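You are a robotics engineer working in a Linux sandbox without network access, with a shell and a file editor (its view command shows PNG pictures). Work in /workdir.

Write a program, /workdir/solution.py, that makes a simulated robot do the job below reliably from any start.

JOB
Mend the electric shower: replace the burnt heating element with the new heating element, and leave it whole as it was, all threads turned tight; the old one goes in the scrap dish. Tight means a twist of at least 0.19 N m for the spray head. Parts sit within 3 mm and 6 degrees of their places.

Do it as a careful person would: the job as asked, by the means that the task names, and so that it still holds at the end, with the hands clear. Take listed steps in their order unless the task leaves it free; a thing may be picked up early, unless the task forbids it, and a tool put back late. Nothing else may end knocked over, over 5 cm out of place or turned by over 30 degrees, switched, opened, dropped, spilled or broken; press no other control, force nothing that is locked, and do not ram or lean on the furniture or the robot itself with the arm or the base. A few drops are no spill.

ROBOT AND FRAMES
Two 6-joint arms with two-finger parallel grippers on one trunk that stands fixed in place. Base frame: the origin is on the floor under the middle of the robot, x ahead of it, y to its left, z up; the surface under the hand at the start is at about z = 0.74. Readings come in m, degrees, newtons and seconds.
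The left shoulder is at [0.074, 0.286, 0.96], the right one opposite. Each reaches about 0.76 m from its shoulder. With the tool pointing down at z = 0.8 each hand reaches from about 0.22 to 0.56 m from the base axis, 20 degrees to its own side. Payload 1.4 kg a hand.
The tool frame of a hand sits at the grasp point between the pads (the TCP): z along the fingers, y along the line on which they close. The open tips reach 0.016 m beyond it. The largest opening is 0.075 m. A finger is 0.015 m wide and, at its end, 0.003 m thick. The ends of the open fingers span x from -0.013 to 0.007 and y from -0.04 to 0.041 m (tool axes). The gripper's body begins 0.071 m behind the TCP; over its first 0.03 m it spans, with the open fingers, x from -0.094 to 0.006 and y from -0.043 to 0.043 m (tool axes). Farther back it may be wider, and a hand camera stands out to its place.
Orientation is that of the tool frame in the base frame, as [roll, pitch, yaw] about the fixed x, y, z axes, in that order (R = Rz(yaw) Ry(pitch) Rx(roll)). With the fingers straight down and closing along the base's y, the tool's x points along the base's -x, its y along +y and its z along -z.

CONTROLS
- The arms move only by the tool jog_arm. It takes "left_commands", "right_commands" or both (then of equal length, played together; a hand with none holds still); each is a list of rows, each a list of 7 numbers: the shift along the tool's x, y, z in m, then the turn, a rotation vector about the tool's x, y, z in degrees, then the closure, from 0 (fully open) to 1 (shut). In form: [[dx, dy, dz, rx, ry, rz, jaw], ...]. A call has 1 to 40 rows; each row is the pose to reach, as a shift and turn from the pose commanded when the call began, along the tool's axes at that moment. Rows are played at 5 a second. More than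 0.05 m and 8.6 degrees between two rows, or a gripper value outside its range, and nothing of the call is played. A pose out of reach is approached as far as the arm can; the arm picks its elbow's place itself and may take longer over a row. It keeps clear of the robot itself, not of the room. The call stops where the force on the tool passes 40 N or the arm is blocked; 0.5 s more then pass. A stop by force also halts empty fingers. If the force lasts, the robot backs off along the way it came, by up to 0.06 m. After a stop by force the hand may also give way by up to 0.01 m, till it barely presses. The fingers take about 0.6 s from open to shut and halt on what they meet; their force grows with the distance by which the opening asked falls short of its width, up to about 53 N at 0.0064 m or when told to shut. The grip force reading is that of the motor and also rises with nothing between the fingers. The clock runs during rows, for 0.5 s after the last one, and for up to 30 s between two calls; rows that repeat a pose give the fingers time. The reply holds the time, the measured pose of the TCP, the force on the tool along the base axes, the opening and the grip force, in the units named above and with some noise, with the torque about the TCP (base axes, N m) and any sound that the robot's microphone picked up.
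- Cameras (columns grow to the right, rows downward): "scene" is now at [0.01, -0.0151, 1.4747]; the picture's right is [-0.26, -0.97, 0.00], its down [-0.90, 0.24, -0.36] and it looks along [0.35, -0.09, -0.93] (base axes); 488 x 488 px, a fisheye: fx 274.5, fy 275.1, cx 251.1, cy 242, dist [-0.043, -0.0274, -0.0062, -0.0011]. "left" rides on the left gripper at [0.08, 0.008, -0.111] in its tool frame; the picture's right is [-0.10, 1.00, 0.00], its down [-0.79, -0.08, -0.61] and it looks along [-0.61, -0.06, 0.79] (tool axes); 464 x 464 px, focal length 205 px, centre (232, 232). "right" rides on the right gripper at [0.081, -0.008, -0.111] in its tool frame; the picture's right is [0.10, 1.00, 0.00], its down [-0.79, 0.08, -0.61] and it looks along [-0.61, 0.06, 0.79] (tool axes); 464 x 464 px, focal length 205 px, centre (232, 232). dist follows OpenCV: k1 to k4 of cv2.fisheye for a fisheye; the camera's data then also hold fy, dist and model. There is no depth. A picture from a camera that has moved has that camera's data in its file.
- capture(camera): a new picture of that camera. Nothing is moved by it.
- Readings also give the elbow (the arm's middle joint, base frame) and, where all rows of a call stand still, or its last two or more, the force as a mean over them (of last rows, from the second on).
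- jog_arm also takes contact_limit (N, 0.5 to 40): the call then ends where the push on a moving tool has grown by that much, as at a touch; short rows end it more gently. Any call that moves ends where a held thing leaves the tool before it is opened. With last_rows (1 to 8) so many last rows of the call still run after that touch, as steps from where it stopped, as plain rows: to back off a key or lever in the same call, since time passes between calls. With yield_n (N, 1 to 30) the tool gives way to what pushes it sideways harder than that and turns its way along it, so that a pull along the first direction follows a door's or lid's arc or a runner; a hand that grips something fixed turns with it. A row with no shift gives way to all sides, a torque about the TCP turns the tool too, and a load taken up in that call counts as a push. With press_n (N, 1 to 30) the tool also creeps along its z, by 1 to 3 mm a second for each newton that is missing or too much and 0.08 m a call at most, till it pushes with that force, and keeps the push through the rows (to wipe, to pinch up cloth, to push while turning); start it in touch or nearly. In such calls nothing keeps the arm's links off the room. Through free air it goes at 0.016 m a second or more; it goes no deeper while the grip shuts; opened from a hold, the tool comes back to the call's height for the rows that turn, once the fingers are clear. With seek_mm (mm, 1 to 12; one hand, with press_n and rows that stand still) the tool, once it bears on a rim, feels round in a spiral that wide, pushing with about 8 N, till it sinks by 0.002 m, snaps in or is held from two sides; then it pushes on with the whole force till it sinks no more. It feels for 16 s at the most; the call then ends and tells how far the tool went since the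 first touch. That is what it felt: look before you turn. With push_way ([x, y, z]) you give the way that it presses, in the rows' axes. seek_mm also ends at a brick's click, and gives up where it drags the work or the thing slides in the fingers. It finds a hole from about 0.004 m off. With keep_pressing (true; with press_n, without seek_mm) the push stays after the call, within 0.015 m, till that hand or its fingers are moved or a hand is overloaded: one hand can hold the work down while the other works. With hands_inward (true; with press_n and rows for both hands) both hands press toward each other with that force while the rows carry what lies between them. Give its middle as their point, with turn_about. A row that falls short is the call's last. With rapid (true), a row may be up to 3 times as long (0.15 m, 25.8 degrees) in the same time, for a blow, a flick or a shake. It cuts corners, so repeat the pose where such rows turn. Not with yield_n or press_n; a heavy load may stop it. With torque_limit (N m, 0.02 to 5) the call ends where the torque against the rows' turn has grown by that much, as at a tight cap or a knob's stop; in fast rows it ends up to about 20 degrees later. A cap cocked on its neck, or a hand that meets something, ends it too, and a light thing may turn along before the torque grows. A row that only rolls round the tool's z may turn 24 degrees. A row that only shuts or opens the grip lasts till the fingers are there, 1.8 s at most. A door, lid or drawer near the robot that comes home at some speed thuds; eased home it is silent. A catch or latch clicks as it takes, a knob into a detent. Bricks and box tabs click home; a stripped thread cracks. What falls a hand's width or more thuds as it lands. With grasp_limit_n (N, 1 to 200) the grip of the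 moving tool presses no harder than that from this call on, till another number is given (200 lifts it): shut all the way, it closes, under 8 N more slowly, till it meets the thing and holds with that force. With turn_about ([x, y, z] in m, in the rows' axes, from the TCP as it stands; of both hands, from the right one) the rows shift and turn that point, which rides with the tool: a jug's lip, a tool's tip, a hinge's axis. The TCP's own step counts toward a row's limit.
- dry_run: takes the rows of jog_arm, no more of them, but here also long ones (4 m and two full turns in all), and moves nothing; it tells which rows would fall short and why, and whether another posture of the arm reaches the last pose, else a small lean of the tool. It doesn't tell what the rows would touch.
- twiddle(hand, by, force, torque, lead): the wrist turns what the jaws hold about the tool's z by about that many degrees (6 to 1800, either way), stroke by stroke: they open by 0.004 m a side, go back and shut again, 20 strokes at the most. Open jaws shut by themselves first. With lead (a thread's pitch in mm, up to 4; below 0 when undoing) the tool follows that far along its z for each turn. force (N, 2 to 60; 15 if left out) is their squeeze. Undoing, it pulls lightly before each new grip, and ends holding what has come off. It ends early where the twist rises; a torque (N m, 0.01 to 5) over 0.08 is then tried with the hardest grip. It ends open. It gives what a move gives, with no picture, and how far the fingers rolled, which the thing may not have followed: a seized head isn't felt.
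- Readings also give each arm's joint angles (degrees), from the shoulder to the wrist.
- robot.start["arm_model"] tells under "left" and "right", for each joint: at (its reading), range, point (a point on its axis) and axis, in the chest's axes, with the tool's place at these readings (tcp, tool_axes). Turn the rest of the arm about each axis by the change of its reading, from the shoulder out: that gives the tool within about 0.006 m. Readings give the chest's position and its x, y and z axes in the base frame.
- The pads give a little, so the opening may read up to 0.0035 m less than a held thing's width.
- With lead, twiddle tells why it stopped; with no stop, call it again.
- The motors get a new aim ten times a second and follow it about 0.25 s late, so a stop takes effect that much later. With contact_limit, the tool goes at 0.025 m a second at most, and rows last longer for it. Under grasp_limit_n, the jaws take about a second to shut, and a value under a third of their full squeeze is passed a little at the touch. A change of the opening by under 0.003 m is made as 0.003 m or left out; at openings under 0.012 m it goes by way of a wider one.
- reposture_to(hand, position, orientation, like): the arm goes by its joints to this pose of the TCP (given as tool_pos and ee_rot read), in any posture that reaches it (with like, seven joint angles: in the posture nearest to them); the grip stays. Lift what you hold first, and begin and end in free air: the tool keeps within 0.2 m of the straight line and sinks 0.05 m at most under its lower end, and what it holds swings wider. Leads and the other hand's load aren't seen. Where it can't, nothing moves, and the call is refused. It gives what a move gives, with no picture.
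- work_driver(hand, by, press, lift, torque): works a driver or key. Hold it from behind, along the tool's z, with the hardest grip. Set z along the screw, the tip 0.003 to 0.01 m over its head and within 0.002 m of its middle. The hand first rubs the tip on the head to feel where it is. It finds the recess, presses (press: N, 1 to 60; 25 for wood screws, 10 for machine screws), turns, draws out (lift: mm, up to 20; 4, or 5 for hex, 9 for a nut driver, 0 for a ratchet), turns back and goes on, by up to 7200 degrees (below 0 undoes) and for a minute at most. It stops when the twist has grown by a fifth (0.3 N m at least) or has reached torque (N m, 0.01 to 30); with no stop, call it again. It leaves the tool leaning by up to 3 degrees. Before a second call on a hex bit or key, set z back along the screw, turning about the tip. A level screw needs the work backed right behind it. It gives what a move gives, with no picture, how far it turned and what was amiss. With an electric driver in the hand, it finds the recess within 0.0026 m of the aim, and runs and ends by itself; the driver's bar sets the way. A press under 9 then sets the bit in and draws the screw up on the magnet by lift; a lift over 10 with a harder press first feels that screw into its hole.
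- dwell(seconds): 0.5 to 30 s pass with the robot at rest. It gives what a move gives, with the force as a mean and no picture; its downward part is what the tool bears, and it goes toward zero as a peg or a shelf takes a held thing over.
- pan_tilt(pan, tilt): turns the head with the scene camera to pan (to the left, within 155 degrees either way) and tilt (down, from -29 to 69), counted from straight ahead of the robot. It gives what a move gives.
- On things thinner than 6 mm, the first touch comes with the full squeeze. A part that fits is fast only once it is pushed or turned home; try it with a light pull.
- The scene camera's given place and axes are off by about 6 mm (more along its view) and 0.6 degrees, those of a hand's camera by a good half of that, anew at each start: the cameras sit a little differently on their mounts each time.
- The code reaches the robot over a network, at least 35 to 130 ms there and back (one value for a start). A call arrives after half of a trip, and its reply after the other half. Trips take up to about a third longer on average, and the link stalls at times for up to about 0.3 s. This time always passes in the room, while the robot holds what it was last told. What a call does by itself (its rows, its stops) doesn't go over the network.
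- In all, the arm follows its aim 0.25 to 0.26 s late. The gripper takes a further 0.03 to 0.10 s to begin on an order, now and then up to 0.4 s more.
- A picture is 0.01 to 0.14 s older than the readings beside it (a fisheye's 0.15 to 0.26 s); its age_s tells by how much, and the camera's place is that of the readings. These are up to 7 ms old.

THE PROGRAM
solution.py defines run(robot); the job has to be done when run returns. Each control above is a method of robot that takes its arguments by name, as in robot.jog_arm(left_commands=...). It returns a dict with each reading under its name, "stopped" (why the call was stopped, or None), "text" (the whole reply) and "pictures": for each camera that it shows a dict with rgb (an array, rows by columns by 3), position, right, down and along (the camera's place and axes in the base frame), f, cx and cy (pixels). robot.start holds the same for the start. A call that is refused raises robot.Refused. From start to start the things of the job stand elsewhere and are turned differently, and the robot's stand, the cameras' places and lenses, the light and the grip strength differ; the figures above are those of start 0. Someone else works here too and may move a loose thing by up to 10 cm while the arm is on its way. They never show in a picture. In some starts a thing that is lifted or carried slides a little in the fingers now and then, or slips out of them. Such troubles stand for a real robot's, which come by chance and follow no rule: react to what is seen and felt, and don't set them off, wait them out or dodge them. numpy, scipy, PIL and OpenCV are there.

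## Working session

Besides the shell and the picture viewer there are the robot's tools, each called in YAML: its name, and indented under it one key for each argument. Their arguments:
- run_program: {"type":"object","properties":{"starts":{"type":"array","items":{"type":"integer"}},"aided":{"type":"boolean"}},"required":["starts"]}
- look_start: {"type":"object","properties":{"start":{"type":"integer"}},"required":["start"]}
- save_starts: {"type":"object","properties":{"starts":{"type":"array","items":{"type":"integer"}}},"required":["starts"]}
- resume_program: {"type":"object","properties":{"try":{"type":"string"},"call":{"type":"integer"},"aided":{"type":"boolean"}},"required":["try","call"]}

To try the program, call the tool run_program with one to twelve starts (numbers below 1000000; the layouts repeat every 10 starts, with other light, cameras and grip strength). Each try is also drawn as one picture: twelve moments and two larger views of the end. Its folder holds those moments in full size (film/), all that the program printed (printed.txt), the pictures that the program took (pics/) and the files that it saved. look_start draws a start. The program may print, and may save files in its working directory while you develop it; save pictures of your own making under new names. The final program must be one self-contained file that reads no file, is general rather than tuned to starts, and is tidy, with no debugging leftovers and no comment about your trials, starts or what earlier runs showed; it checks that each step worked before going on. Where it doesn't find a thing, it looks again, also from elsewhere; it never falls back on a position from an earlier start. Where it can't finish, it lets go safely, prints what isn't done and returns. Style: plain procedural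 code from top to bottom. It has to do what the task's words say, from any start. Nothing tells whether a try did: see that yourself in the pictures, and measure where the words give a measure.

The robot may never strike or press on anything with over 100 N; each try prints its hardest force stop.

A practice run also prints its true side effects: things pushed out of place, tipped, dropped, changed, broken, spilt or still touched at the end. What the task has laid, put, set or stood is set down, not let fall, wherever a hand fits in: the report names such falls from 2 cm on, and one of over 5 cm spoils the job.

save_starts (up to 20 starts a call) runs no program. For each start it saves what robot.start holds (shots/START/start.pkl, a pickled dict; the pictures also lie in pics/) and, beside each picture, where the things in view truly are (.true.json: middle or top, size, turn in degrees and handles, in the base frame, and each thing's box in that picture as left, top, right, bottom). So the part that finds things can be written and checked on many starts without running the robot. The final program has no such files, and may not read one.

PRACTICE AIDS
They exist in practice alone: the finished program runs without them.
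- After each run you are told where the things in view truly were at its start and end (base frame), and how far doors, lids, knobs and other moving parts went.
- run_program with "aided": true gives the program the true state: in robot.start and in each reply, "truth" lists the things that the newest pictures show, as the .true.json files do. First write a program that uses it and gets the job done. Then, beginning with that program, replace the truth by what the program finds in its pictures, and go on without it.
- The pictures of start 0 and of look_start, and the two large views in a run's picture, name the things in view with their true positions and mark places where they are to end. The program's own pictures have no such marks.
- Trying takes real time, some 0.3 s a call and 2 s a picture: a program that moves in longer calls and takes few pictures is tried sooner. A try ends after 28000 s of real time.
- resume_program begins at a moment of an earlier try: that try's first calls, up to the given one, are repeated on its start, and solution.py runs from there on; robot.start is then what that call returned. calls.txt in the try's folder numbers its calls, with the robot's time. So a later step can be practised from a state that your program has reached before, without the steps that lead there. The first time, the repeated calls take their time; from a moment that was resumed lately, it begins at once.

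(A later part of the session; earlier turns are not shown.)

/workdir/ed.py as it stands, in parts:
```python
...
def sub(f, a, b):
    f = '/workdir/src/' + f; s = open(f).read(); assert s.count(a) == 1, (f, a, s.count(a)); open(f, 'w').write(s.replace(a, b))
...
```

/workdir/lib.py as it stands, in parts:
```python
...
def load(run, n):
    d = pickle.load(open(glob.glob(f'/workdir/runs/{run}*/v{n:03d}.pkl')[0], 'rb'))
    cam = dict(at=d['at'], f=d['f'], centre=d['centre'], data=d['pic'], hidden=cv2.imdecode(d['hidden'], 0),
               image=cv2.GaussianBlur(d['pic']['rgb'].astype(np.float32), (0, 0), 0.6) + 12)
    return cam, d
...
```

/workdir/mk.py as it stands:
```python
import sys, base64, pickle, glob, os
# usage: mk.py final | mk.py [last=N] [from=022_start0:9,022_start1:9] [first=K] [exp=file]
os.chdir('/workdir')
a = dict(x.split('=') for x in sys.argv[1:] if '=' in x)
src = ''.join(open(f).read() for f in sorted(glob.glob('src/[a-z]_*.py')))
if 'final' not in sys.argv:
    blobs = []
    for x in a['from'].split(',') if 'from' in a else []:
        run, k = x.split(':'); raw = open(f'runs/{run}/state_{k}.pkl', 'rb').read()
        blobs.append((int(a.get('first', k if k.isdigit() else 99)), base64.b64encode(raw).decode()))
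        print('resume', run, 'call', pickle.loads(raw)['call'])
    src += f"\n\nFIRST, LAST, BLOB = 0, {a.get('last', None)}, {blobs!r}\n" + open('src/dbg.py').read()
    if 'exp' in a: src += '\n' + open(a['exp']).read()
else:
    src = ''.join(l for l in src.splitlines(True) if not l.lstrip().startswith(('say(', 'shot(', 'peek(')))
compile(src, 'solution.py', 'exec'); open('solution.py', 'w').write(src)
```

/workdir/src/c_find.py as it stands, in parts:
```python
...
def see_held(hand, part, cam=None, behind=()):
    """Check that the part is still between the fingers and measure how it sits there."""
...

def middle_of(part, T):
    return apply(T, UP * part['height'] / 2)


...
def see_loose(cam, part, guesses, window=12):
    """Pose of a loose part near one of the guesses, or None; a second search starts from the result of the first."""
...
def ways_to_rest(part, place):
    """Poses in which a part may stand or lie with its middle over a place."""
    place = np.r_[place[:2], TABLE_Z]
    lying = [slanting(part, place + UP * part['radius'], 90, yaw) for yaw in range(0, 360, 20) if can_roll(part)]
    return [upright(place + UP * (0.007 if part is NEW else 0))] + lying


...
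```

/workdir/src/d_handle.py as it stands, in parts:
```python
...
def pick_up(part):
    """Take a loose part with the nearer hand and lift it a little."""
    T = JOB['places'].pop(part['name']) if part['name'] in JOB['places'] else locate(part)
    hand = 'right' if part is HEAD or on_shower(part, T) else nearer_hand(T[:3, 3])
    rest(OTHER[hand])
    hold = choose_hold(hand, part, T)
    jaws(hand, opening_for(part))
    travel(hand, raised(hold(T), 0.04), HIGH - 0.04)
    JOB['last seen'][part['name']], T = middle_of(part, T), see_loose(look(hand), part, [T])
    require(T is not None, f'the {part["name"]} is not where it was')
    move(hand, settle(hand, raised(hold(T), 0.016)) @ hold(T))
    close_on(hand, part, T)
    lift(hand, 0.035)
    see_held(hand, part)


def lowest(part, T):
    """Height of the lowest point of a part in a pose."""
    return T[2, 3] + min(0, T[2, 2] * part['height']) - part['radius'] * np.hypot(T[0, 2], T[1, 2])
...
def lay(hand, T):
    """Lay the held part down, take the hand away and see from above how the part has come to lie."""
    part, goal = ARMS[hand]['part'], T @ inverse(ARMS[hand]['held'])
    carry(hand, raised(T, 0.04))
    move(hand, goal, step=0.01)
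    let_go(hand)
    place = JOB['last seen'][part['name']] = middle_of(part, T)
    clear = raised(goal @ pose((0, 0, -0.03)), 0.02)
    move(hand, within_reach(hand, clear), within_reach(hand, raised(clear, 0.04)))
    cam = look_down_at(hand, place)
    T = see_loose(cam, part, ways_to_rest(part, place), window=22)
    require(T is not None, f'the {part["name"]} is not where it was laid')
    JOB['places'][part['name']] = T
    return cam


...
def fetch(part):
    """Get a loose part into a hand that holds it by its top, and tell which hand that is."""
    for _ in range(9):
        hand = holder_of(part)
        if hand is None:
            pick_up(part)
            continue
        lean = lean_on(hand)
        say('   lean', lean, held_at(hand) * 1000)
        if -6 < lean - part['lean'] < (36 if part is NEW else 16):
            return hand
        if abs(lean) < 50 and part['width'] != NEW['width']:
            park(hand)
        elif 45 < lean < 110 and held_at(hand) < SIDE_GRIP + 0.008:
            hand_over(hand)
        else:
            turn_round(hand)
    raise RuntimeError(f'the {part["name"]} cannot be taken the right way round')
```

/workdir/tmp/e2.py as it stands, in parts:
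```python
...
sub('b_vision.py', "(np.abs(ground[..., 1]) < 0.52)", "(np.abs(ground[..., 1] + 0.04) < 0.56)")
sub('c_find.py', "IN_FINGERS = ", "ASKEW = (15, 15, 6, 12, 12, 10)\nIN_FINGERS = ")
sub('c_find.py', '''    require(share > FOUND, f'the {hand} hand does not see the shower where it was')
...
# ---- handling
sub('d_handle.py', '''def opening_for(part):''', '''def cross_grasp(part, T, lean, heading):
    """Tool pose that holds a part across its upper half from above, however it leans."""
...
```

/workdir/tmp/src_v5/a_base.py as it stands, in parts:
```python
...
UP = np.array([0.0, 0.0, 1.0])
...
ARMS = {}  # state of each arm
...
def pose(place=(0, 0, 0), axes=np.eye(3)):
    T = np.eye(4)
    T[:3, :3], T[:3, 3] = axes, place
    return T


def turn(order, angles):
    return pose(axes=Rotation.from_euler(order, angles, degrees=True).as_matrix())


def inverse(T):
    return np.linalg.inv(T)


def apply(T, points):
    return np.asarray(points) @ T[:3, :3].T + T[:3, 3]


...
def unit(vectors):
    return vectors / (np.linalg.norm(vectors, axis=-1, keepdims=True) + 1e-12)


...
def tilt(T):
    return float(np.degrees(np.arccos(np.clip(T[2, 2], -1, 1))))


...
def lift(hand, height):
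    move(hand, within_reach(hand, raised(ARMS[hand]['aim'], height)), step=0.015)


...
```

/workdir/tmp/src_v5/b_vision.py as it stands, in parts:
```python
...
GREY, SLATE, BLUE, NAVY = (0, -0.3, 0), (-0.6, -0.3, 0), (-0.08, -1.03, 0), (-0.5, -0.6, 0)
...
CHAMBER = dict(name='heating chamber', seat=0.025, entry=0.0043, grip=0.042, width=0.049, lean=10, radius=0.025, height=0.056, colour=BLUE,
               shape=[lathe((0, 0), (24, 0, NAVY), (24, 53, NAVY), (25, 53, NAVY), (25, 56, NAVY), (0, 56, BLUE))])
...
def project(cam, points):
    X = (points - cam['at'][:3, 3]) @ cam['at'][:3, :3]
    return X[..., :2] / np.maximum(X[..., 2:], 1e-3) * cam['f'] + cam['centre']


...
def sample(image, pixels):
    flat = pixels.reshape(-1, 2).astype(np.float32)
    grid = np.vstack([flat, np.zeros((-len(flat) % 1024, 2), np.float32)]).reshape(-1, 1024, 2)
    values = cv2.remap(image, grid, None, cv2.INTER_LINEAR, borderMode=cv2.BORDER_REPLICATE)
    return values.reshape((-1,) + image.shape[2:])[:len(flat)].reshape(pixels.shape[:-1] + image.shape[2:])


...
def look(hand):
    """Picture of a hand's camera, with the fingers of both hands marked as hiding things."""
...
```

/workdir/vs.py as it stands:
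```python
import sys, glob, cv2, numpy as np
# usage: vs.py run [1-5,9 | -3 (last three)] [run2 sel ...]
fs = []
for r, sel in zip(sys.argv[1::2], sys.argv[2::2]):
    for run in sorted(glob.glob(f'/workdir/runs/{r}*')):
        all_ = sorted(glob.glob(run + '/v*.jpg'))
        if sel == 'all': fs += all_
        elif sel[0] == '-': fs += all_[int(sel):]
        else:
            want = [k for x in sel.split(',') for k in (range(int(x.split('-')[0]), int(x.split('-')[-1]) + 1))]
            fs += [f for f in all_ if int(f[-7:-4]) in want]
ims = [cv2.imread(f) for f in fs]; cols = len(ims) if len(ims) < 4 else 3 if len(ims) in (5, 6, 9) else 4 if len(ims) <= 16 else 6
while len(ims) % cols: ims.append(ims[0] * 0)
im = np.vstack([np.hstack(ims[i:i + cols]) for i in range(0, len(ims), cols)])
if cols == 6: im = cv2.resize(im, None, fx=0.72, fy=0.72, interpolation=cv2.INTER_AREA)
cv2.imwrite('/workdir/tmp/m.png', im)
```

```bash
cd /workdir; grep -n "^v\|RES\|TROUBLE\|lean\|crossing" runs/048_start14/log.txt | cut -c1-130 | head -70;  grep "truth:" runs/048_start14/log.txt | grep -o "\(heating c\|burnt hea\)[^|]*"
```

```text
6:TROUBLE x the heating chamber has slipped out of the fingers
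20:v1 pick_up/locate/look_on_shower share 0.65 [376.8 -42.4 741. ] yaw104.2 tilt[-0.5  0. ]
21:v2 locate/look_on_shower/see_loose share 0.72 [380.1 -40.2 792. ] yaw-30.9 tilt[ 40.9 -19.9]
22:v3 locate/look_on_shower/see_loose share 0.78 [379.6 -40.8 793.6] yaw-31.6 tilt[ 42.7 -19.5]
25:v4 fetch/pick_up/see_loose share 0.77 [379.5 -44.  797.2] yaw-31.9 tilt[ 43.  -18.2]
26:v5 fetch/pick_up/see_loose share 0.85 [377.5 -43.2 798.8] yaw-33.2 tilt[ 45.5 -19.4]
33:v6 fetch/pick_up/see_held share 0.84 [377.1 -44.1 825.6] yaw-36.2 tilt[ 45.9 -18.5]
34:   lean 59.336821021566756 39.507074849963395
41:v7 turn_round/lay/see_loose share 0.90 [ 456.4 -152.6  764. ] yaw18.8 tilt[54.1 18.8]
42:v8 turn_round/lay/see_loose share 0.90 [ 456.4 -152.6  764. ] yaw18.8 tilt[54.1 18.8]
45:v9 fetch/pick_up/see_loose share 0.86 [ 454.6 -154.8  765.5] yaw-160.6 tilt[54.1 18.9]
46:v10 fetch/pick_up/see_loose share 0.88 [ 454.4 -154.9  766.2] yaw-160.7 tilt[54.1 18.9]
51:v11 fetch/pick_up/see_held share 0.93 [ 449.6 -156.2  797. ] yaw-167.3 tilt[53.9 19. ]
52:   lean 111.76820339596149 15.872733770436572
59:v12 turn_round/lay/see_loose share 0.90 [ 454.9 -149.2  764.4] yaw19.5 tilt[54.  19.3]
60:v13 turn_round/lay/see_loose share 0.90 [ 454.9 -149.1  764.4] yaw19.5 tilt[54.  19.3]
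63:v14 fetch/pick_up/see_loose share 0.85 [ 452.2 -149.4  765.5] yaw-160.2 tilt[53.9 19.3]
64:v15 fetch/pick_up/see_loose share 0.87 [ 452.  -149.6  766.3] yaw-160.0 tilt[53.9 19.5]
71:v16 fetch/pick_up/see_held share 0.92 [ 448.1 -150.7  799.5] yaw-135.0 tilt[53.7 19.3]
72:   lean 112.73657677824495 15.757315533317943
79:v17 turn_round/lay/see_loose share 0.89 [ 480.6 -163.9  765.4] yaw-51.3 tilt[-27.6  50.2]
80:v18 turn_round/lay/see_loose share 0.89 [ 480.6 -163.9  765.4] yaw-55.6 tilt[-27.6  50.2]
83:v19 fetch/pick_up/see_loose share 0.83 [ 480.5 -166.3  768.2] yaw-54.5 tilt[-28.7  49.6]
84:v20 fetch/pick_up/see_loose share 0.82 [ 480.5 -166.3  768.2] yaw-54.5 tilt[-28.7  49.6]
85:TROUBLE x the heating chamber is not where it was
97:v21 pick_up/locate/see_loose share 0.91 [ 453.6 -114.3  764.1] yaw119.3 tilt[ 28.3 -49.8]
98:v22 pick_up/locate/see_loose share 0.91 [ 453.6 -114.2  764. ] yaw119.2 tilt[ 28.3 -49.8]
101:v23 fetch/pick_up/see_loose share 0.84 [ 453.8 -117.3  765.9] yaw119.4 tilt[ 28.1 -49.9]
102:v24 fetch/pick_up/see_loose share 0.85 [ 453.  -115.7  769.9] yaw118.2 tilt[ 27.3 -50.4]
109:v25 fetch/pick_up/see_held share 0.93 [ 450.9 -116.3  798.5] yaw114.0 tilt[ 27.3 -50.2]
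110:   lean 103.43815957999882 14.196394773944215
113:v26 fetch/hand_over/see_held share 0.91 [448.7 -12.4 853.4] yaw91.9 tilt[-0.4 50.5]
115:v27 hand_over/see_in_depth/see_offered share 0.64 [448.5 -10.7 844.4] yaw91.4 tilt[-0.7 47.5]
117:v28 hand_over/see_in_depth/see_offered share 0.67 [451.   -2.9 843.2] yaw91.9 tilt[-0.  47.9]
118:   crossing [ -1.9 -12.2   2.5]
126:v29 fetch/hand_over/see_held share 0.56 [449.  -10.  844.3] yaw93.4 tilt[ 0.3 49.7]
128:   lean 6.4210780287056375 36.117560409902936
130:v30 park/set_down/see_held share 0.74 [319.7 349.8 754.7] yaw-167.7 tilt[ 0.2 -0.4]
134:RES True
138:v31 pull_out/hold_pipe/see_shower share 0.60 [377.1 -43.4 736. ] yaw104.0 tilt[-0.7 -0.1]
139:v32 pull_out/hold_pipe/see_shower share 0.59 [376.7 -42.6 735.6] yaw104.0 tilt[-0.3 -0.5]
146:v33 pull_out/grip_seated/see_shower share 0.80 [377.7 -42.6 741.1] yaw100.9 tilt[-0.4  0. ]
169:TROUBLE x the burnt element has slipped out of the fingers
183:v34 pick_up/locate/look_on_shower share 0.76 [375.4 -41.  740.9] yaw103.3 tilt[-0.3 -0.4]
184:v35 locate/look_on_shower/see_loose share 0.90 [394.  -36.6 766. ] yaw90.7 tilt[13.5 15.4]
185:v36 locate/look_on_shower/see_loose share 0.91 [393.9 -36.7 765.5] yaw60.5 tilt[14.7 16.4]
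188:v37 scrap/pick_up/see_loose share 0.93 [393.5 -37.3 769.8] yaw60.9 tilt[17.4 19.1]
189:v38 scrap/pick_up/see_loose share 0.93 [393.5 -37.4 769.9] yaw60.9 tilt[17.4 19.2]
196:v39 scrap/pick_up/see_held share 0.94 [387.3 -42.4 801.3] yaw60.6 tilt[16.6 19.1]
199:v40 scrap/look_into_dish/see_held share 0.94 [457.6 170.1 821.1] yaw73.4 tilt[-13.3 -15.1]
207:v41 scrap/lay/see_loose share 0.92 [480.7 162.  755. ] yaw74.2 tilt[19.9 53.7]
208:v42 scrap/lay/see_loose share 0.93 [479.5 160.8 756.7] yaw74.1 tilt[20.  53.7]
212:RES True
heating c [0.411, -0.056, 0.813] y-85.0 t58 [0.768, 0.858] 
heating c [0.337, 0.343, 0.768] y-118.0 t180 [0.74, 0.796] 
burnt hea [0.388, -0.046, 0.791] y-76.0 t0 [0.766, 0.815]
heating c [0.337, 0.343, 0.768] y-118.0 t180 [0.74, 0.796] 
burnt hea [0.412, -0.034, 0.787] y149.0 t31 [0.758, 0.816]
heating c [0.337, 0.343, 0.768] y-118.0 t180 [0.74, 0.796] 
burnt hea [0.498, 0.178, 0.757] y159.0 t90 [0.739, 0.774]
```

View /workdir/runs/048_start14/film.png

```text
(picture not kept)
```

```bash
cd /workdir; python3 vs.py 048_start14 8,10,11,18,20,22,24,25,26,27,29,30
```

```text
(no output)
```

View /workdir/tmp/m.png

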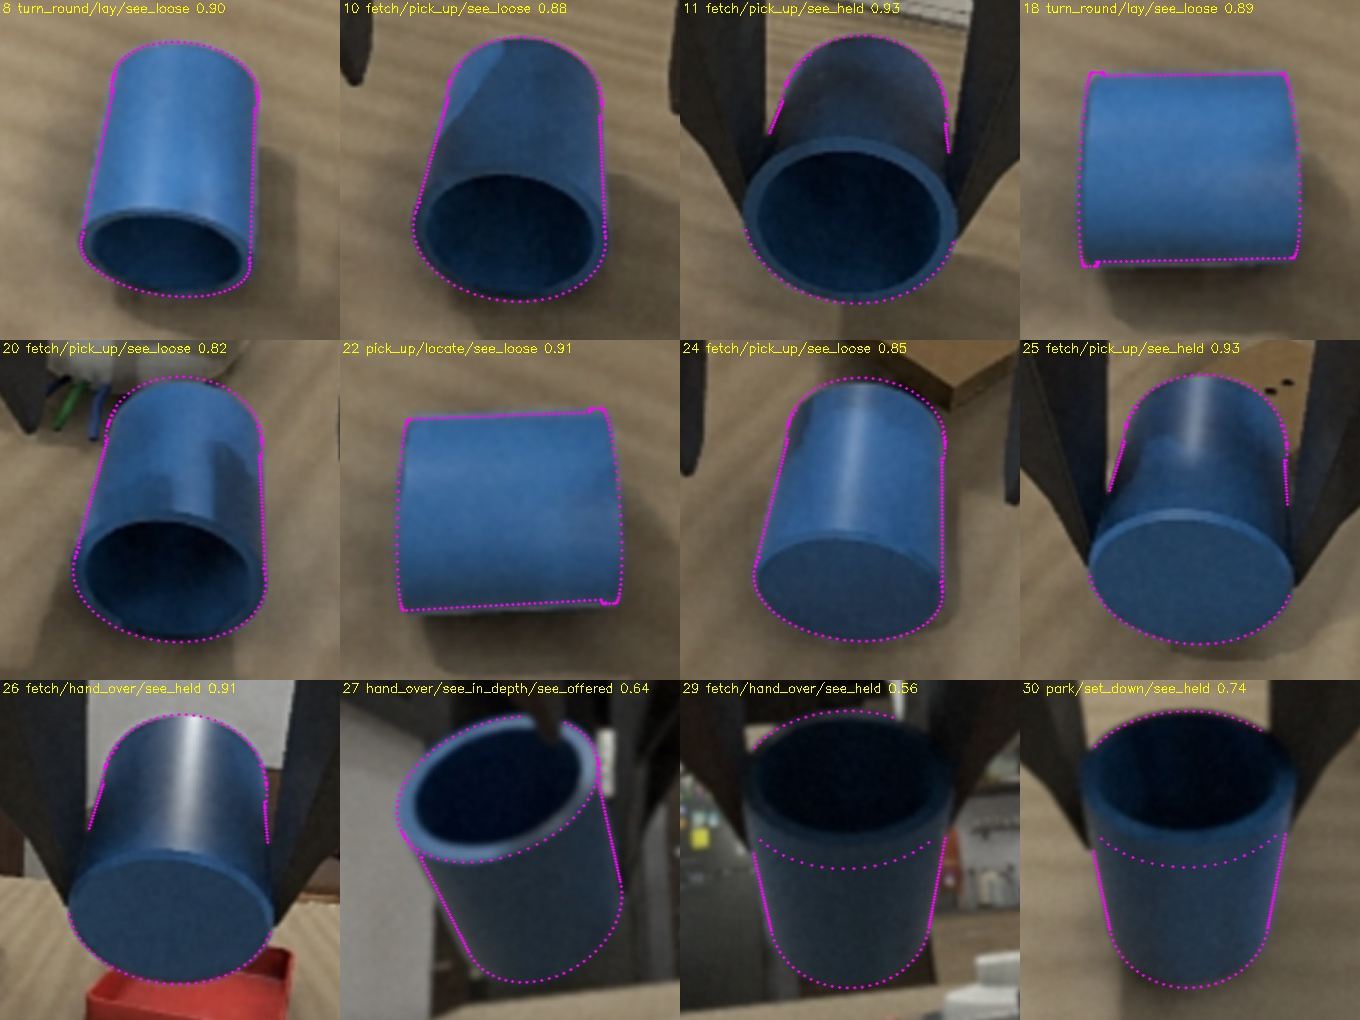

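```bash
cd /workdir; python3 - <<'E'
from ed import *
sub('d_handle.py',"45 < lean < 110","45 < lean < 135")
sub('c_find.py',"def middle_of(part, T):",'''def ends_mixed_up(cam, T):
    """Whether the chamber is truly the other way round than in this pose: its open end has a dark middle."""
    eye, ring = apply(inverse(T), cam['at'][:3, 3]), np.array([turn('z', yaw)[:3, 0] for yaw in range(0, 360, 15)])
    end = UP * CHAMBER['height'] * (eye[2] > CHAMBER['height'] / 2)
    middle, rim = (np.median(sample(cam['image'][..., 2], project(cam, apply(T, end + radius * ring)))) for radius in (0.008, 0.0222))
    say('   ends', middle, rim, unit(eye - end)[2])
    return unit(eye - end)[2] * (1 if end[2] else -1) > 0.3 and (rim > 1.25 * middle) == (end[2] > 0)


def middle_of(part, T):''')
sub('d_handle.py',"""    lift(hand, 0.035)
    see_held(hand, part)
""","""    lift(hand, 0.035)
    cam = look(hand)
    T = see_held(hand, part, cam)
    if part is CHAMBER and tilt(T) > 40 and ends_mixed_up(cam, T):
        ARMS[hand]['held'] = ARMS[hand]['held'] @ pose(UP * part['height']) @ turn('x', 180)
""")
sub('d_handle.py',"T = see_loose(cam, part, ways_to_rest(part, place), window=22)","T = see_loose(cam, part, [way for way in ways_to_rest(part, place) if way[:3, 2] @ T[:3, 2] > -0.3], window=22)")
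E
cat > tmp/t2.py <<'E'
from lib import *
say=print
for n in (6,11,16,25,26,29,30):
    cam,d=load('048_start14',n); print(n,ends_mixed_up(cam,d['T']))
for f in sorted(glob.glob('/workdir/runs/043*/v*.pkl')):
    d=pickle.load(open(f,'rb'))
    if 'pick_up/see_held' not in d['tag'] or not np.allclose(d['shape'][0]['colours'][0],NAVY): continue
    cam,d=load(f.split('/')[-2],int(f[-7:-4])); print(ends_mixed_up(cam,d['T']))
E
python3 - < tmp/t2.py | paste - -
```

```text
6 False	11 False
16 False	25 True
26 True	29 True
30 True	False
False	False
False	False
False	False
```

```bash
cd /workdir; python3 mk.py; cat rep.py
```

```text
import sys,glob,re
# short report of runs: troubles, touches, hooks
for run in sorted(glob.glob('/workdir/runs/'+sys.argv[1]+'*'), key=lambda r:int(r.split('start')[1])):
    log=open(run+'/log.txt').read()
    t={k:len(re.findall(r'^   set_in '+k,log,re.M)) for k in ('new','heat','baff')}
    hooks=re.findall(r'^   hook \[[^\]]*?(-?[\d.]+)\s*\]',log,re.M)
    low=[(m[0],m[1].split('/')[-1],m[2]) for m in re.findall(r'^(v\d+) (\S+) share (0\.[0-4]\d|0\.5[0-2])',log,re.M) if 'calib' not in m[1]]
    print(run.split('/')[-1],list(t.values()),'hook',hooks,'cross',re.findall(r'crossing (\[.*\])',log),'low',' '.join('%s:%s:%s'%x for x in low)[:300])
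    for m in re.findall(r'^TROUBLE (.*)',log,re.M): print('    !',m[:150])
```

run_program:
  starts: [14,15,16,20,21,22,23,24,26,27,28,29]
  aided: true

```text
start 14: the program ran to its end; ended at 601 s after 403 calls; force stops 0; side effects: none; picture: runs/049_start14/film.png
truly, at the start (base frame, m): electric shower middle [0.518, -0.066, 0.77], turned -108.0 degrees; new heating element middle [0.417, -0.336, 0.752], turned 77.0 degrees; spray head middle [0.513, -0.083, 0.822], turned -108.0 degrees; scrap dish top [0.476, 0.182, 0.744], turned -101.0 degrees; card holder middle [0.51, -0.271, 0.747], turned -104.0 degrees; scrap dish middle [0.476, 0.182, 0.752], turned -101.0 degrees
truly, at the end (base frame, m): electric shower middle [0.51, -0.068, 0.77], turned -107.0 degrees; spray head middle [0.505, -0.086, 0.822], turned -31.0 degrees; burnt heating element middle [0.48, 0.191, 0.757], turned -45.0 degrees; scrap dish top [0.476, 0.182, 0.744], turned -101.0 degrees; scrap dish middle [0.476, 0.182, 0.752], turned -101.0 degrees; card holder middle [0.51, -0.271, 0.747], turned -104.0 degrees
truly, parts that move: kitchen light switch slides from 0 (shut) to 4 (open) mm: -0 at the start, -0 to -0 on the way, -0 at the end
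The shower is mended.

start 15: the program ran to its end; ended at 551 s after 373 calls; force stops 0; side effects: none; picture: runs/049_start15/film.png
truly, at the start (base frame, m): electric shower middle [0.493, -0.101, 0.77], turned -110.0 degrees; new heating element middle [0.497, -0.357, 0.771], turned -100.0 degrees; spray head middle [0.487, -0.117, 0.822], turned -110.0 degrees; scrap dish top [0.505, 0.119, 0.744], turned -93.0 degrees; card holder middle [0.497, -0.357, 0.747], turned -100.0 degrees; scrap dish middle [0.505, 0.119, 0.752], turned -93.0 degrees
truly, at the end (base frame, m): electric shower middle [0.49, -0.101, 0.77], turned -110.0 degrees; spray head middle [0.484, -0.118, 0.822], turned -36.0 degrees; burnt heating element middle [0.511, 0.125, 0.757], turned -47.0 degrees; scrap dish top [0.505, 0.119, 0.744], turned -93.0 degrees; card holder middle [0.496, -0.357, 0.747], turned -100.0 degrees; scrap dish middle [0.505, 0.119, 0.752], turned -93.0 degrees
truly, parts that move: kitchen light switch slides from 0 (shut) to 4 (open) mm: -0 at the start, -0 to -0 on the way, -0 at the end
The shower is mended.

start 16: the program ran to its end; ended at 621 s after 427 calls; force stops 0; side effects: none; picture: runs/049_start16/film.png
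truly, at the start (base frame, m): electric shower middle [0.502, 0.048, 0.77], turned -88.0 degrees; new heating element middle [0.549, -0.174, 0.752], turned 57.0 degrees; spray head middle [0.502, 0.031, 0.822], turned -88.0 degrees; scrap dish top [0.475, 0.285, 0.744], turned -84.0 degrees; card holder middle [0.443, -0.194, 0.747], turned -93.0 degrees; scrap dish middle [0.475, 0.285, 0.752], turned -84.0 degrees
truly, at the end (base frame, m): electric shower middle [0.497, 0.05, 0.77], turned -87.0 degrees; spray head middle [0.498, 0.033, 0.822], turned -14.0 degrees; burnt heating element middle [0.468, 0.3, 0.757], turned 90.0 degrees; scrap dish top [0.475, 0.285, 0.744], turned -84.0 degrees; scrap dish middle [0.475, 0.285, 0.752], turned -84.0 degrees; card holder middle [0.443, -0.194, 0.747], turned -93.0 degrees
truly, parts that move: kitchen light switch slides from 0 (shut) to 4 (open) mm: -0 at the start, -0 to -0 on the way, -0 at the end
The shower is mended.

start 20: the program ran to its end; ended at 553 s after 384 calls; force stops 0; side effects: none; picture: runs/049_start20/film.png
truly, at the start (base frame, m): electric shower middle [0.537, -0.132, 0.77], turned -80.0 degrees; new heating element middle [0.512, -0.335, 0.771], turned -67.0 degrees; spray head middle [0.54, -0.15, 0.822], turned -80.0 degrees; scrap dish top [0.483, 0.173, 0.744], turned -76.0 degrees; card holder middle [0.512, -0.335, 0.747], turned -67.0 degrees; scrap dish middle [0.483, 0.173, 0.752], turned -76.0 degrees
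truly, at the end (base frame, m): electric shower middle [0.529, -0.136, 0.77], turned -80.0 degrees; spray head middle [0.532, -0.153, 0.822], turned -6.0 degrees; burnt heating element middle [0.48, 0.178, 0.757], turned -51.0 degrees; scrap dish top [0.483, 0.173, 0.744], turned -76.0 degrees; card holder middle [0.508, -0.335, 0.747], turned -67.0 degrees; scrap dish middle [0.483, 0.173, 0.752], turned -76.0 degrees
truly, parts that move: kitchen light switch slides from 0 (shut) to 4 (open) mm: -0 at the start, -0 to -0 on the way, -0 at the end
The shower is mended.

start 21: the program ran to its end; ended at 621 s after 402 calls; force stops 0; side effects: none; picture: runs/049_start21/film.png
truly, at the start (base frame, m): electric shower middle [0.499, -0.131, 0.77], turned -97.0 degrees; new heating element middle [0.526, -0.285, 0.752], turned -91.0 degrees; spray head middle [0.497, -0.148, 0.822], turned -97.0 degrees; scrap dish top [0.508, 0.172, 0.744], turned -88.0 degrees; card holder middle [0.457, -0.311, 0.747], turned -88.0 degrees; scrap dish middle [0.508, 0.172, 0.752], turned -88.0 degrees
truly, at the end (base frame, m): electric shower middle [0.493, -0.131, 0.77], turned -96.0 degrees; spray head middle [0.491, -0.149, 0.822], turned -37.0 degrees; burnt heating element middle [0.509, 0.175, 0.757], turned -46.0 degrees; scrap dish top [0.508, 0.172, 0.744], turned -88.0 degrees; card holder middle [0.457, -0.311, 0.747], turned -88.0 degrees; scrap dish middle [0.508, 0.172, 0.752], turned -88.0 degrees
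truly, parts that move: kitchen light switch slides from 0 (shut) to 4 (open) mm: -0 at the start, -0 to -0 on the way, -0 at the end
The shower is mended.

start 22: the program ran to its end; ended at 557 s after 386 calls; force stops 0; side effects: none; picture: runs/049_start22/film.png
truly, at the start (base frame, m): electric shower middle [0.514, -0.123, 0.77], turned -72.0 degrees; new heating element middle [0.494, -0.371, 0.771], turned -103.0 degrees; spray head middle [0.52, -0.14, 0.822], turned -72.0 degrees; scrap dish top [0.525, 0.112, 0.744], turned -111.0 degrees; scrap dish middle [0.525, 0.112, 0.752], turned -111.0 degrees; card holder middle [0.494, -0.371, 0.747], turned -103.0 degrees
truly, at the end (base frame, m): electric shower middle [0.509, -0.125, 0.77], turned -72.0 degrees; spray head middle [0.514, -0.142, 0.822], turned 3.0 degrees; burnt heating element middle [0.53, 0.121, 0.757], turned -48.0 degrees; scrap dish top [0.525, 0.112, 0.744], turned -111.0 degrees; card holder middle [0.49, -0.37, 0.747], turned -103.0 degrees; scrap dish middle [0.525, 0.112, 0.752], turned -111.0 degrees
truly, parts that move: kitchen light switch slides from 0 (shut) to 4 (open) mm: -0 at the start, -0 to -0 on the way, -0 at the end
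The shower is mended.

start 23: the program ran to its end; ended at 589 s after 388 calls; force stops 0; side effects: none; picture: runs/049_start23/film.png
truly, at the start (base frame, m): electric shower middle [0.504, -0.083, 0.77], turned -94.0 degrees; new heating element middle [0.464, -0.263, 0.771], turned -89.0 degrees; spray head middle [0.503, -0.101, 0.822], turned -94.0 degrees; scrap dish top [0.486, 0.239, 0.744], turned -64.0 degrees; card holder middle [0.464, -0.263, 0.747], turned -89.0 degrees; scrap dish middle [0.486, 0.239, 0.752], turned -64.0 degrees
truly, at the end (base frame, m): electric shower middle [0.497, -0.084, 0.77], turned -93.0 degrees; spray head middle [0.496, -0.102, 0.822], turned -19.0 degrees; burnt heating element middle [0.481, 0.253, 0.757], turned -47.0 degrees; scrap dish top [0.486, 0.239, 0.744], turned -64.0 degrees; card holder middle [0.461, -0.264, 0.747], turned -89.0 degrees; scrap dish middle [0.486, 0.239, 0.752], turned -64.0 degrees
truly, parts that move: kitchen light switch slides from 0 (shut) to 4 (open) mm: -0 at the start, -0 to -0 on the way, -0 at the end
The shower is mended.

start 24: the program ran to its end; ended at 589 s after 394 calls; force stops 0; side effects: none; picture: runs/049_start24/film.png
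truly, at the start (base frame, m): electric shower middle [0.518, -0.066, 0.77], turned -108.0 degrees; new heating element middle [0.417, -0.336, 0.752], turned 77.0 degrees; spray head middle [0.513, -0.083, 0.822], turned -108.0 degrees; scrap dish top [0.476, 0.182, 0.744], turned -101.0 degrees; scrap dish middle [0.476, 0.182, 0.752], turned -101.0 degrees; card holder middle [0.51, -0.271, 0.747], turned -104.0 degrees
truly, at the end (base frame, m): electric shower middle [0.51, -0.066, 0.77], turned -107.0 degrees; spray head middle [0.505, -0.083, 0.822], turned -35.0 degrees; burnt heating element middle [0.477, 0.182, 0.757], turned -41.0 degrees; scrap dish top [0.476, 0.182, 0.744], turned -101.0 degrees; scrap dish middle [0.476, 0.182, 0.752], turned -101.0 degrees; card holder middle [0.51, -0.271, 0.747], turned -104.0 degrees
The shower is mended.

start 26: the program ran to its end; ended at 682 s after 470 calls; force stops 0; side effects: none; picture: runs/049_start26/film.png
truly, at the start (base frame, m): electric shower middle [0.502, 0.048, 0.77], turned -88.0 degrees; new heating element middle [0.549, -0.175, 0.752], turned 57.0 degrees; spray head middle [0.502, 0.03, 0.822], turned -88.0 degrees; scrap dish top [0.475, 0.285, 0.744], turned -84.0 degrees; card holder middle [0.443, -0.194, 0.747], turned -93.0 degrees; scrap dish middle [0.475, 0.285, 0.752], turned -84.0 degrees
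truly, at the end (base frame, m): electric shower middle [0.498, 0.051, 0.77], turned -87.0 degrees; spray head middle [0.499, 0.033, 0.822], turned -12.0 degrees; burnt heating element middle [0.478, 0.287, 0.757], turned 89.0 degrees; scrap dish top [0.475, 0.285, 0.744], turned -84.0 degrees; scrap dish middle [0.475, 0.285, 0.752], turned -84.0 degrees; card holder middle [0.443, -0.194, 0.747], turned -93.0 degrees
truly, parts that move: kitchen light switch slides from 0 (shut) to 4 (open) mm: -0 at the start, -0 to -0 on the way, -0 at the end
Trouble in the step "lay the burnt element in the dish": the fingers missed the burnt element
The shower is mended.

start 27: the program ran to its end; ended at 558 s after 374 calls; force stops 0; side effects: none; picture: runs/049_start27/film.png
truly, at the start (base frame, m): electric shower middle [0.508, -0.085, 0.77], turned -103.0 degrees; new heating element middle [0.488, -0.265, 0.771], turned -115.0 degrees; spray head middle [0.505, -0.102, 0.822], turned -103.0 degrees; scrap dish top [0.482, 0.206, 0.744], turned -78.0 degrees; scrap dish middle [0.482, 0.206, 0.752], turned -78.0 degrees; card holder middle [0.488, -0.265, 0.747], turned -115.0 degrees
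truly, at the end (base frame, m): electric shower middle [0.501, -0.086, 0.77], turned -102.0 degrees; spray head middle [0.497, -0.103, 0.822], turned -28.0 degrees; burnt heating element middle [0.487, 0.219, 0.757], turned -44.0 degrees; scrap dish top [0.482, 0.206, 0.744], turned -78.0 degrees; card holder middle [0.484, -0.266, 0.747], turned -116.0 degrees; scrap dish middle [0.482, 0.206, 0.752], turned -78.0 degrees
truly, parts that move: kitchen light switch slides from 0 (shut) to 4 (open) mm: -0 at the start, -0 to -0 on the way, -0 at the end
The shower is mended.

start 28: the program ran to its end; ended at 641 s after 419 calls; force stops 0; side effects: none; picture: runs/049_start28/film.png
truly, at the start (base frame, m): electric shower middle [0.503, -0.029, 0.77], turned -105.0 degrees; new heating element middle [0.361, -0.157, 0.752], turned -30.0 degrees; spray head middle [0.498, -0.047, 0.822], turned -105.0 degrees; scrap dish top [0.479, 0.195, 0.744], turned -90.0 degrees; scrap dish middle [0.479, 0.195, 0.752], turned -90.0 degrees; card holder middle [0.501, -0.256, 0.747], turned -87.0 degrees
truly, at the end (base frame, m): electric shower middle [0.493, -0.031, 0.77], turned -104.0 degrees; spray head middle [0.488, -0.048, 0.822], turned -29.0 degrees; burnt heating element middle [0.474, 0.191, 0.757], turned -41.0 degrees; scrap dish top [0.479, 0.195, 0.744], turned -90.0 degrees; card holder middle [0.501, -0.256, 0.747], turned -87.0 degrees; scrap dish middle [0.479, 0.195, 0.752], turned -90.0 degrees
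truly, parts that move: kitchen light switch slides from 0 (shut) to 4 (open) mm: -0 at the start, -0 to -0 on the way, -0 at the end
The shower is mended.

start 29: the program ran to its end; ended at 408 s after 286 calls; force stops 0; side effects: none; picture: runs/049_start29/film.png
truly, at the start (base frame, m): electric shower middle [0.513, -0.078, 0.77], turned -102.0 degrees; new heating element middle [0.473, -0.317, 0.771], turned -67.0 degrees; spray head middle [0.509, -0.095, 0.822], turned -102.0 degrees; scrap dish top [0.505, 0.179, 0.744], turned -69.0 degrees; card holder middle [0.473, -0.317, 0.747], turned -67.0 degrees; scrap dish middle [0.505, 0.179, 0.752], turned -69.0 degrees
truly, at the end (base frame, m): electric shower middle [0.394, -0.009, 0.77], turned -75.0 degrees; baffle plate middle [0.382, -0.409, 0.752], turned -109.0 degrees; new heating element middle [0.473, -0.317, 0.771], turned -67.0 degrees; heating chamber middle [0.465, -0.186, 0.768], turned -65.0 degrees; spray head middle [0.347, -0.26, 0.776], turned -4.0 degrees; burnt heating element middle [0.503, 0.19, 0.757], turned -49.0 degrees; scrap dish top [0.505, 0.179, 0.744], turned -69.0 degrees; card holder middle [0.473, -0.317, 0.747], turned -67.0 degrees; scrap dish middle [0.505, 0.179, 0.752], turned -69.0 degrees
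truly, parts that move: kitchen light switch slides from 0 (shut) to 4 (open) mm: -0 at the start, -0 to -0 on the way, -0 at the end
Trouble in the step "fit the new element": the new element is not where it was
Trouble in the step "fit the new element": the new element is not where it was
Trouble in the step "fit the new element": the new element is not where it was
Trouble in the step "fit the new element": the new element is not where it was
Not done: fit the new element, fit the heating chamber, fit the baffle plate, put on the spray head, screw the spray head tight, put the shower back, take the hands away
```

```bash
cd /workdir; python3 rep.py 049 | cut -c1-260; grep -n "^v\|TROUBLE\|^== 9" runs/049_start29/log.txt | cut -c1-150 | tail -28; python3 vs.py 049_start29 -8
```

```text
049_start14 [3, 1, 1] hook ['12.'] cross ['[ -2.6 -16.7   2.2]'] low v2:spot_shower:0.22 v3:spot_shower:0.10 v36:see_held:0.52 v39:pins:0.00 v47:see_held:0.51 v79:see_shower:0.52 v80:see_shower:0.52
049_start15 [2, 1, 1] hook ['11.2'] cross [] low v2:spot_shower:0.04 v3:spot_shower:0.21 v34:pins:0.00 v35:see_shower:0.36
049_start16 [1, 2, 1] hook ['11.1'] cross ['[ -2.9 -15.    1.5]'] low v2:spot_shower:0.05 v3:spot_shower:0.05 v47:pins:0.00
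049_start20 [4, 1, 1] hook ['12.4'] cross [] low v2:spot_shower:0.20 v3:spot_shower:0.06 v34:pins:0.00 v76:see_shower:0.51 v77:see_shower:0.51
049_start21 [3, 1, 1] hook ['12.3'] cross ['[ -1.5 -10.2  -0.6]'] low v2:spot_shower:0.23 v3:spot_shower:0.07 v37:pins:0.00
049_start22 [1, 1, 1] hook ['10.6'] cross [] low v2:spot_shower:0.04 v3:spot_shower:0.14 v14:see_shower:0.50 v15:see_shower:0.50 v36:pins:0.00 v37:see_shower:0.39 v73:see_shower:0.51 v74:see_shower:0.50
049_start23 [2, 2, 1] hook ['14.', '12.2'] cross [] low v2:spot_shower:0.07 v3:spot_shower:0.07 v35:pins:0.00
049_start24 [2, 1, 1] hook ['12.2'] cross ['[ -2.1 -15.    1. ]'] low v2:spot_shower:0.20 v3:spot_shower:0.06 v39:pins:0.00
049_start26 [1, 1, 1] hook ['10.2'] cross ['[0.9 5.6 1.1]'] low v2:spot_shower:0.05 v3:spot_shower:0.20 v57:pins:0.00
    ! lay the burnt element in the dish the fingers missed the burnt element
049_start27 [1, 2, 1] hook ['10.9'] cross [] low v2:spot_shower:0.06 v3:spot_shower:0.06 v37:pins:0.00 v75:see_shower:0.50 v76:see_shower:0.50
049_start28 [4, 2, 1] hook ['12.'] cross ['[ -2.9 -17.8  -0.3]'] low v2:spot_shower:0.08 v3:spot_shower:0.05 v40:see_held:0.52 v43:pins:0.00
049_start29 [0, 0, 0] hook [] cross [] low v2:spot_shower:0.23 v3:spot_shower:0.06 v10:see_shower:0.50 v11:see_shower:0.50 v29:see_loose:0.21 v30:see_loose:0.21 v32:see_loose:0.49 v33:see_loose:0.52 v37:see_loose:0.27 v38:see_loose:0.28 v40:see_loose:0.47 v41:
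    ! fit the new element the new element is not where it was
    ! fit the new element the new element is not where it was
    ! fit the new element the new element is not where it was
    ! fit the new element the new element is not where it was
251:v46 locate/look_on_shower/see_loose share 0.69 [384.4 -42.5 757.1] yaw119.3 tilt[-18.1  24.9]
255:v47 fetch/pick_up/see_loose share 0.29 [377.  -41.1 754.9] yaw120.1 tilt[-9.7 16. ]
256:v48 fetch/pick_up/see_loose share 0.31 [387.4 -44.6 757.9] yaw118.9 tilt[-20.1  20.1]
257:TROUBLE fit the new element the new element is not where it was
265:== 9r3 call 233 t=337.6 electric  [0.394, -0.009, 0.77] y-75.0 t0 [0.74, 0.8] | baffle pl [0.382, -0.409, 0.752] y-109.0 t0 [0.74, 0.765] | new he
270:v49 pick_up/locate/look_on_shower share 0.73 [383.9 -30.8 740.9] yaw103.6 tilt[-0.4 -0.5]
271:v50 locate/look_on_shower/see_loose share 0.49 [378.8 -32.5 755.8] yaw-0.6 tilt[ -6. -10.]
272:v51 locate/look_on_shower/see_loose share 0.53 [376.  -32.9 751.1] yaw0.1 tilt[-0.8 -7.6]
275:v52 pick_up/locate/see_loose share 0.23 [ 458.2 -328.5  751.9] yaw-154.9 tilt[52.5 22.9]
276:v53 pick_up/locate/see_loose share 0.23 [ 458.2 -328.5  752. ] yaw-154.0 tilt[52.4 23.1]
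280:v54 pick_up/locate/look_on_shower share 0.87 [383.5 -34.  737. ] yaw103.6 tilt[-0.2  0.1]
281:v55 locate/look_on_shower/see_loose share 0.74 [387.8 -38.3 762.5] yaw119.4 tilt[-17.4  23.7]
282:v56 locate/look_on_shower/see_loose share 0.67 [390.9 -41.6 754.8] yaw119.4 tilt[-17.3  24.3]
286:v57 fetch/pick_up/see_loose share 0.26 [384.4 -37.9 767.3] yaw118.6 tilt[-21.   22.5]
287:v58 fetch/pick_up/see_loose share 0.26 [382.9 -37.9 770. ] yaw118.2 tilt[-22.8  22.8]
288:TROUBLE fit the new element the new element is not where it was
296:== 9r4 call 259 t=371.4 electric  [0.394, -0.009, 0.77] y-75.0 t0 [0.74, 0.8] | baffle pl [0.382, -0.409, 0.752] y-109.0 t0 [0.74, 0.765] | new he
301:v59 pick_up/locate/look_on_shower share 0.72 [384.  -30.5 740.8] yaw103.7 tilt[-0.5 -0.5]
302:v60 locate/look_on_shower/see_loose share 0.48 [387.5 -23.1 763.1] yaw-119.6 tilt[-16.4 -24.5]
303:v61 locate/look_on_shower/see_loose share 0.53 [385.5 -25.7 768.1] yaw-119.5 tilt[-16.6 -23.8]
306:v62 pick_up/locate/see_loose share 0.21 [ 457.5 -328.7  751.7] yaw172.0 tilt[57.1 -5.1]
307:v63 pick_up/locate/see_loose share 0.22 [ 457.6 -328.3  751.2] yaw172.9 tilt[57.  -5.6]
311:v64 pick_up/locate/look_on_shower share 0.88 [383.9 -33.7 736.9] yaw103.6 tilt[-0.1  0. ]
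312:v65 locate/look_on_shower/see_loose share 0.45 [370.9 -36.1 761.5] yaw29.0 tilt[11.8 19.6]
313:v66 locate/look_on_shower/see_loose share 0.47 [371.4 -37.2 760. ] yaw28.9 tilt[11.6 20.3]
317:v67 fetch/pick_up/see_loose share 0.23 [375.8 -43.7 761.4] yaw29.8 tilt[ 5.6 18.2]
318:v68 fetch/pick_up/see_loose share 0.26 [376.4 -43.4 758.5] yaw29.7 tilt[ 5.7 19. ]
319:TROUBLE fit the new element the new element is not where it was
```

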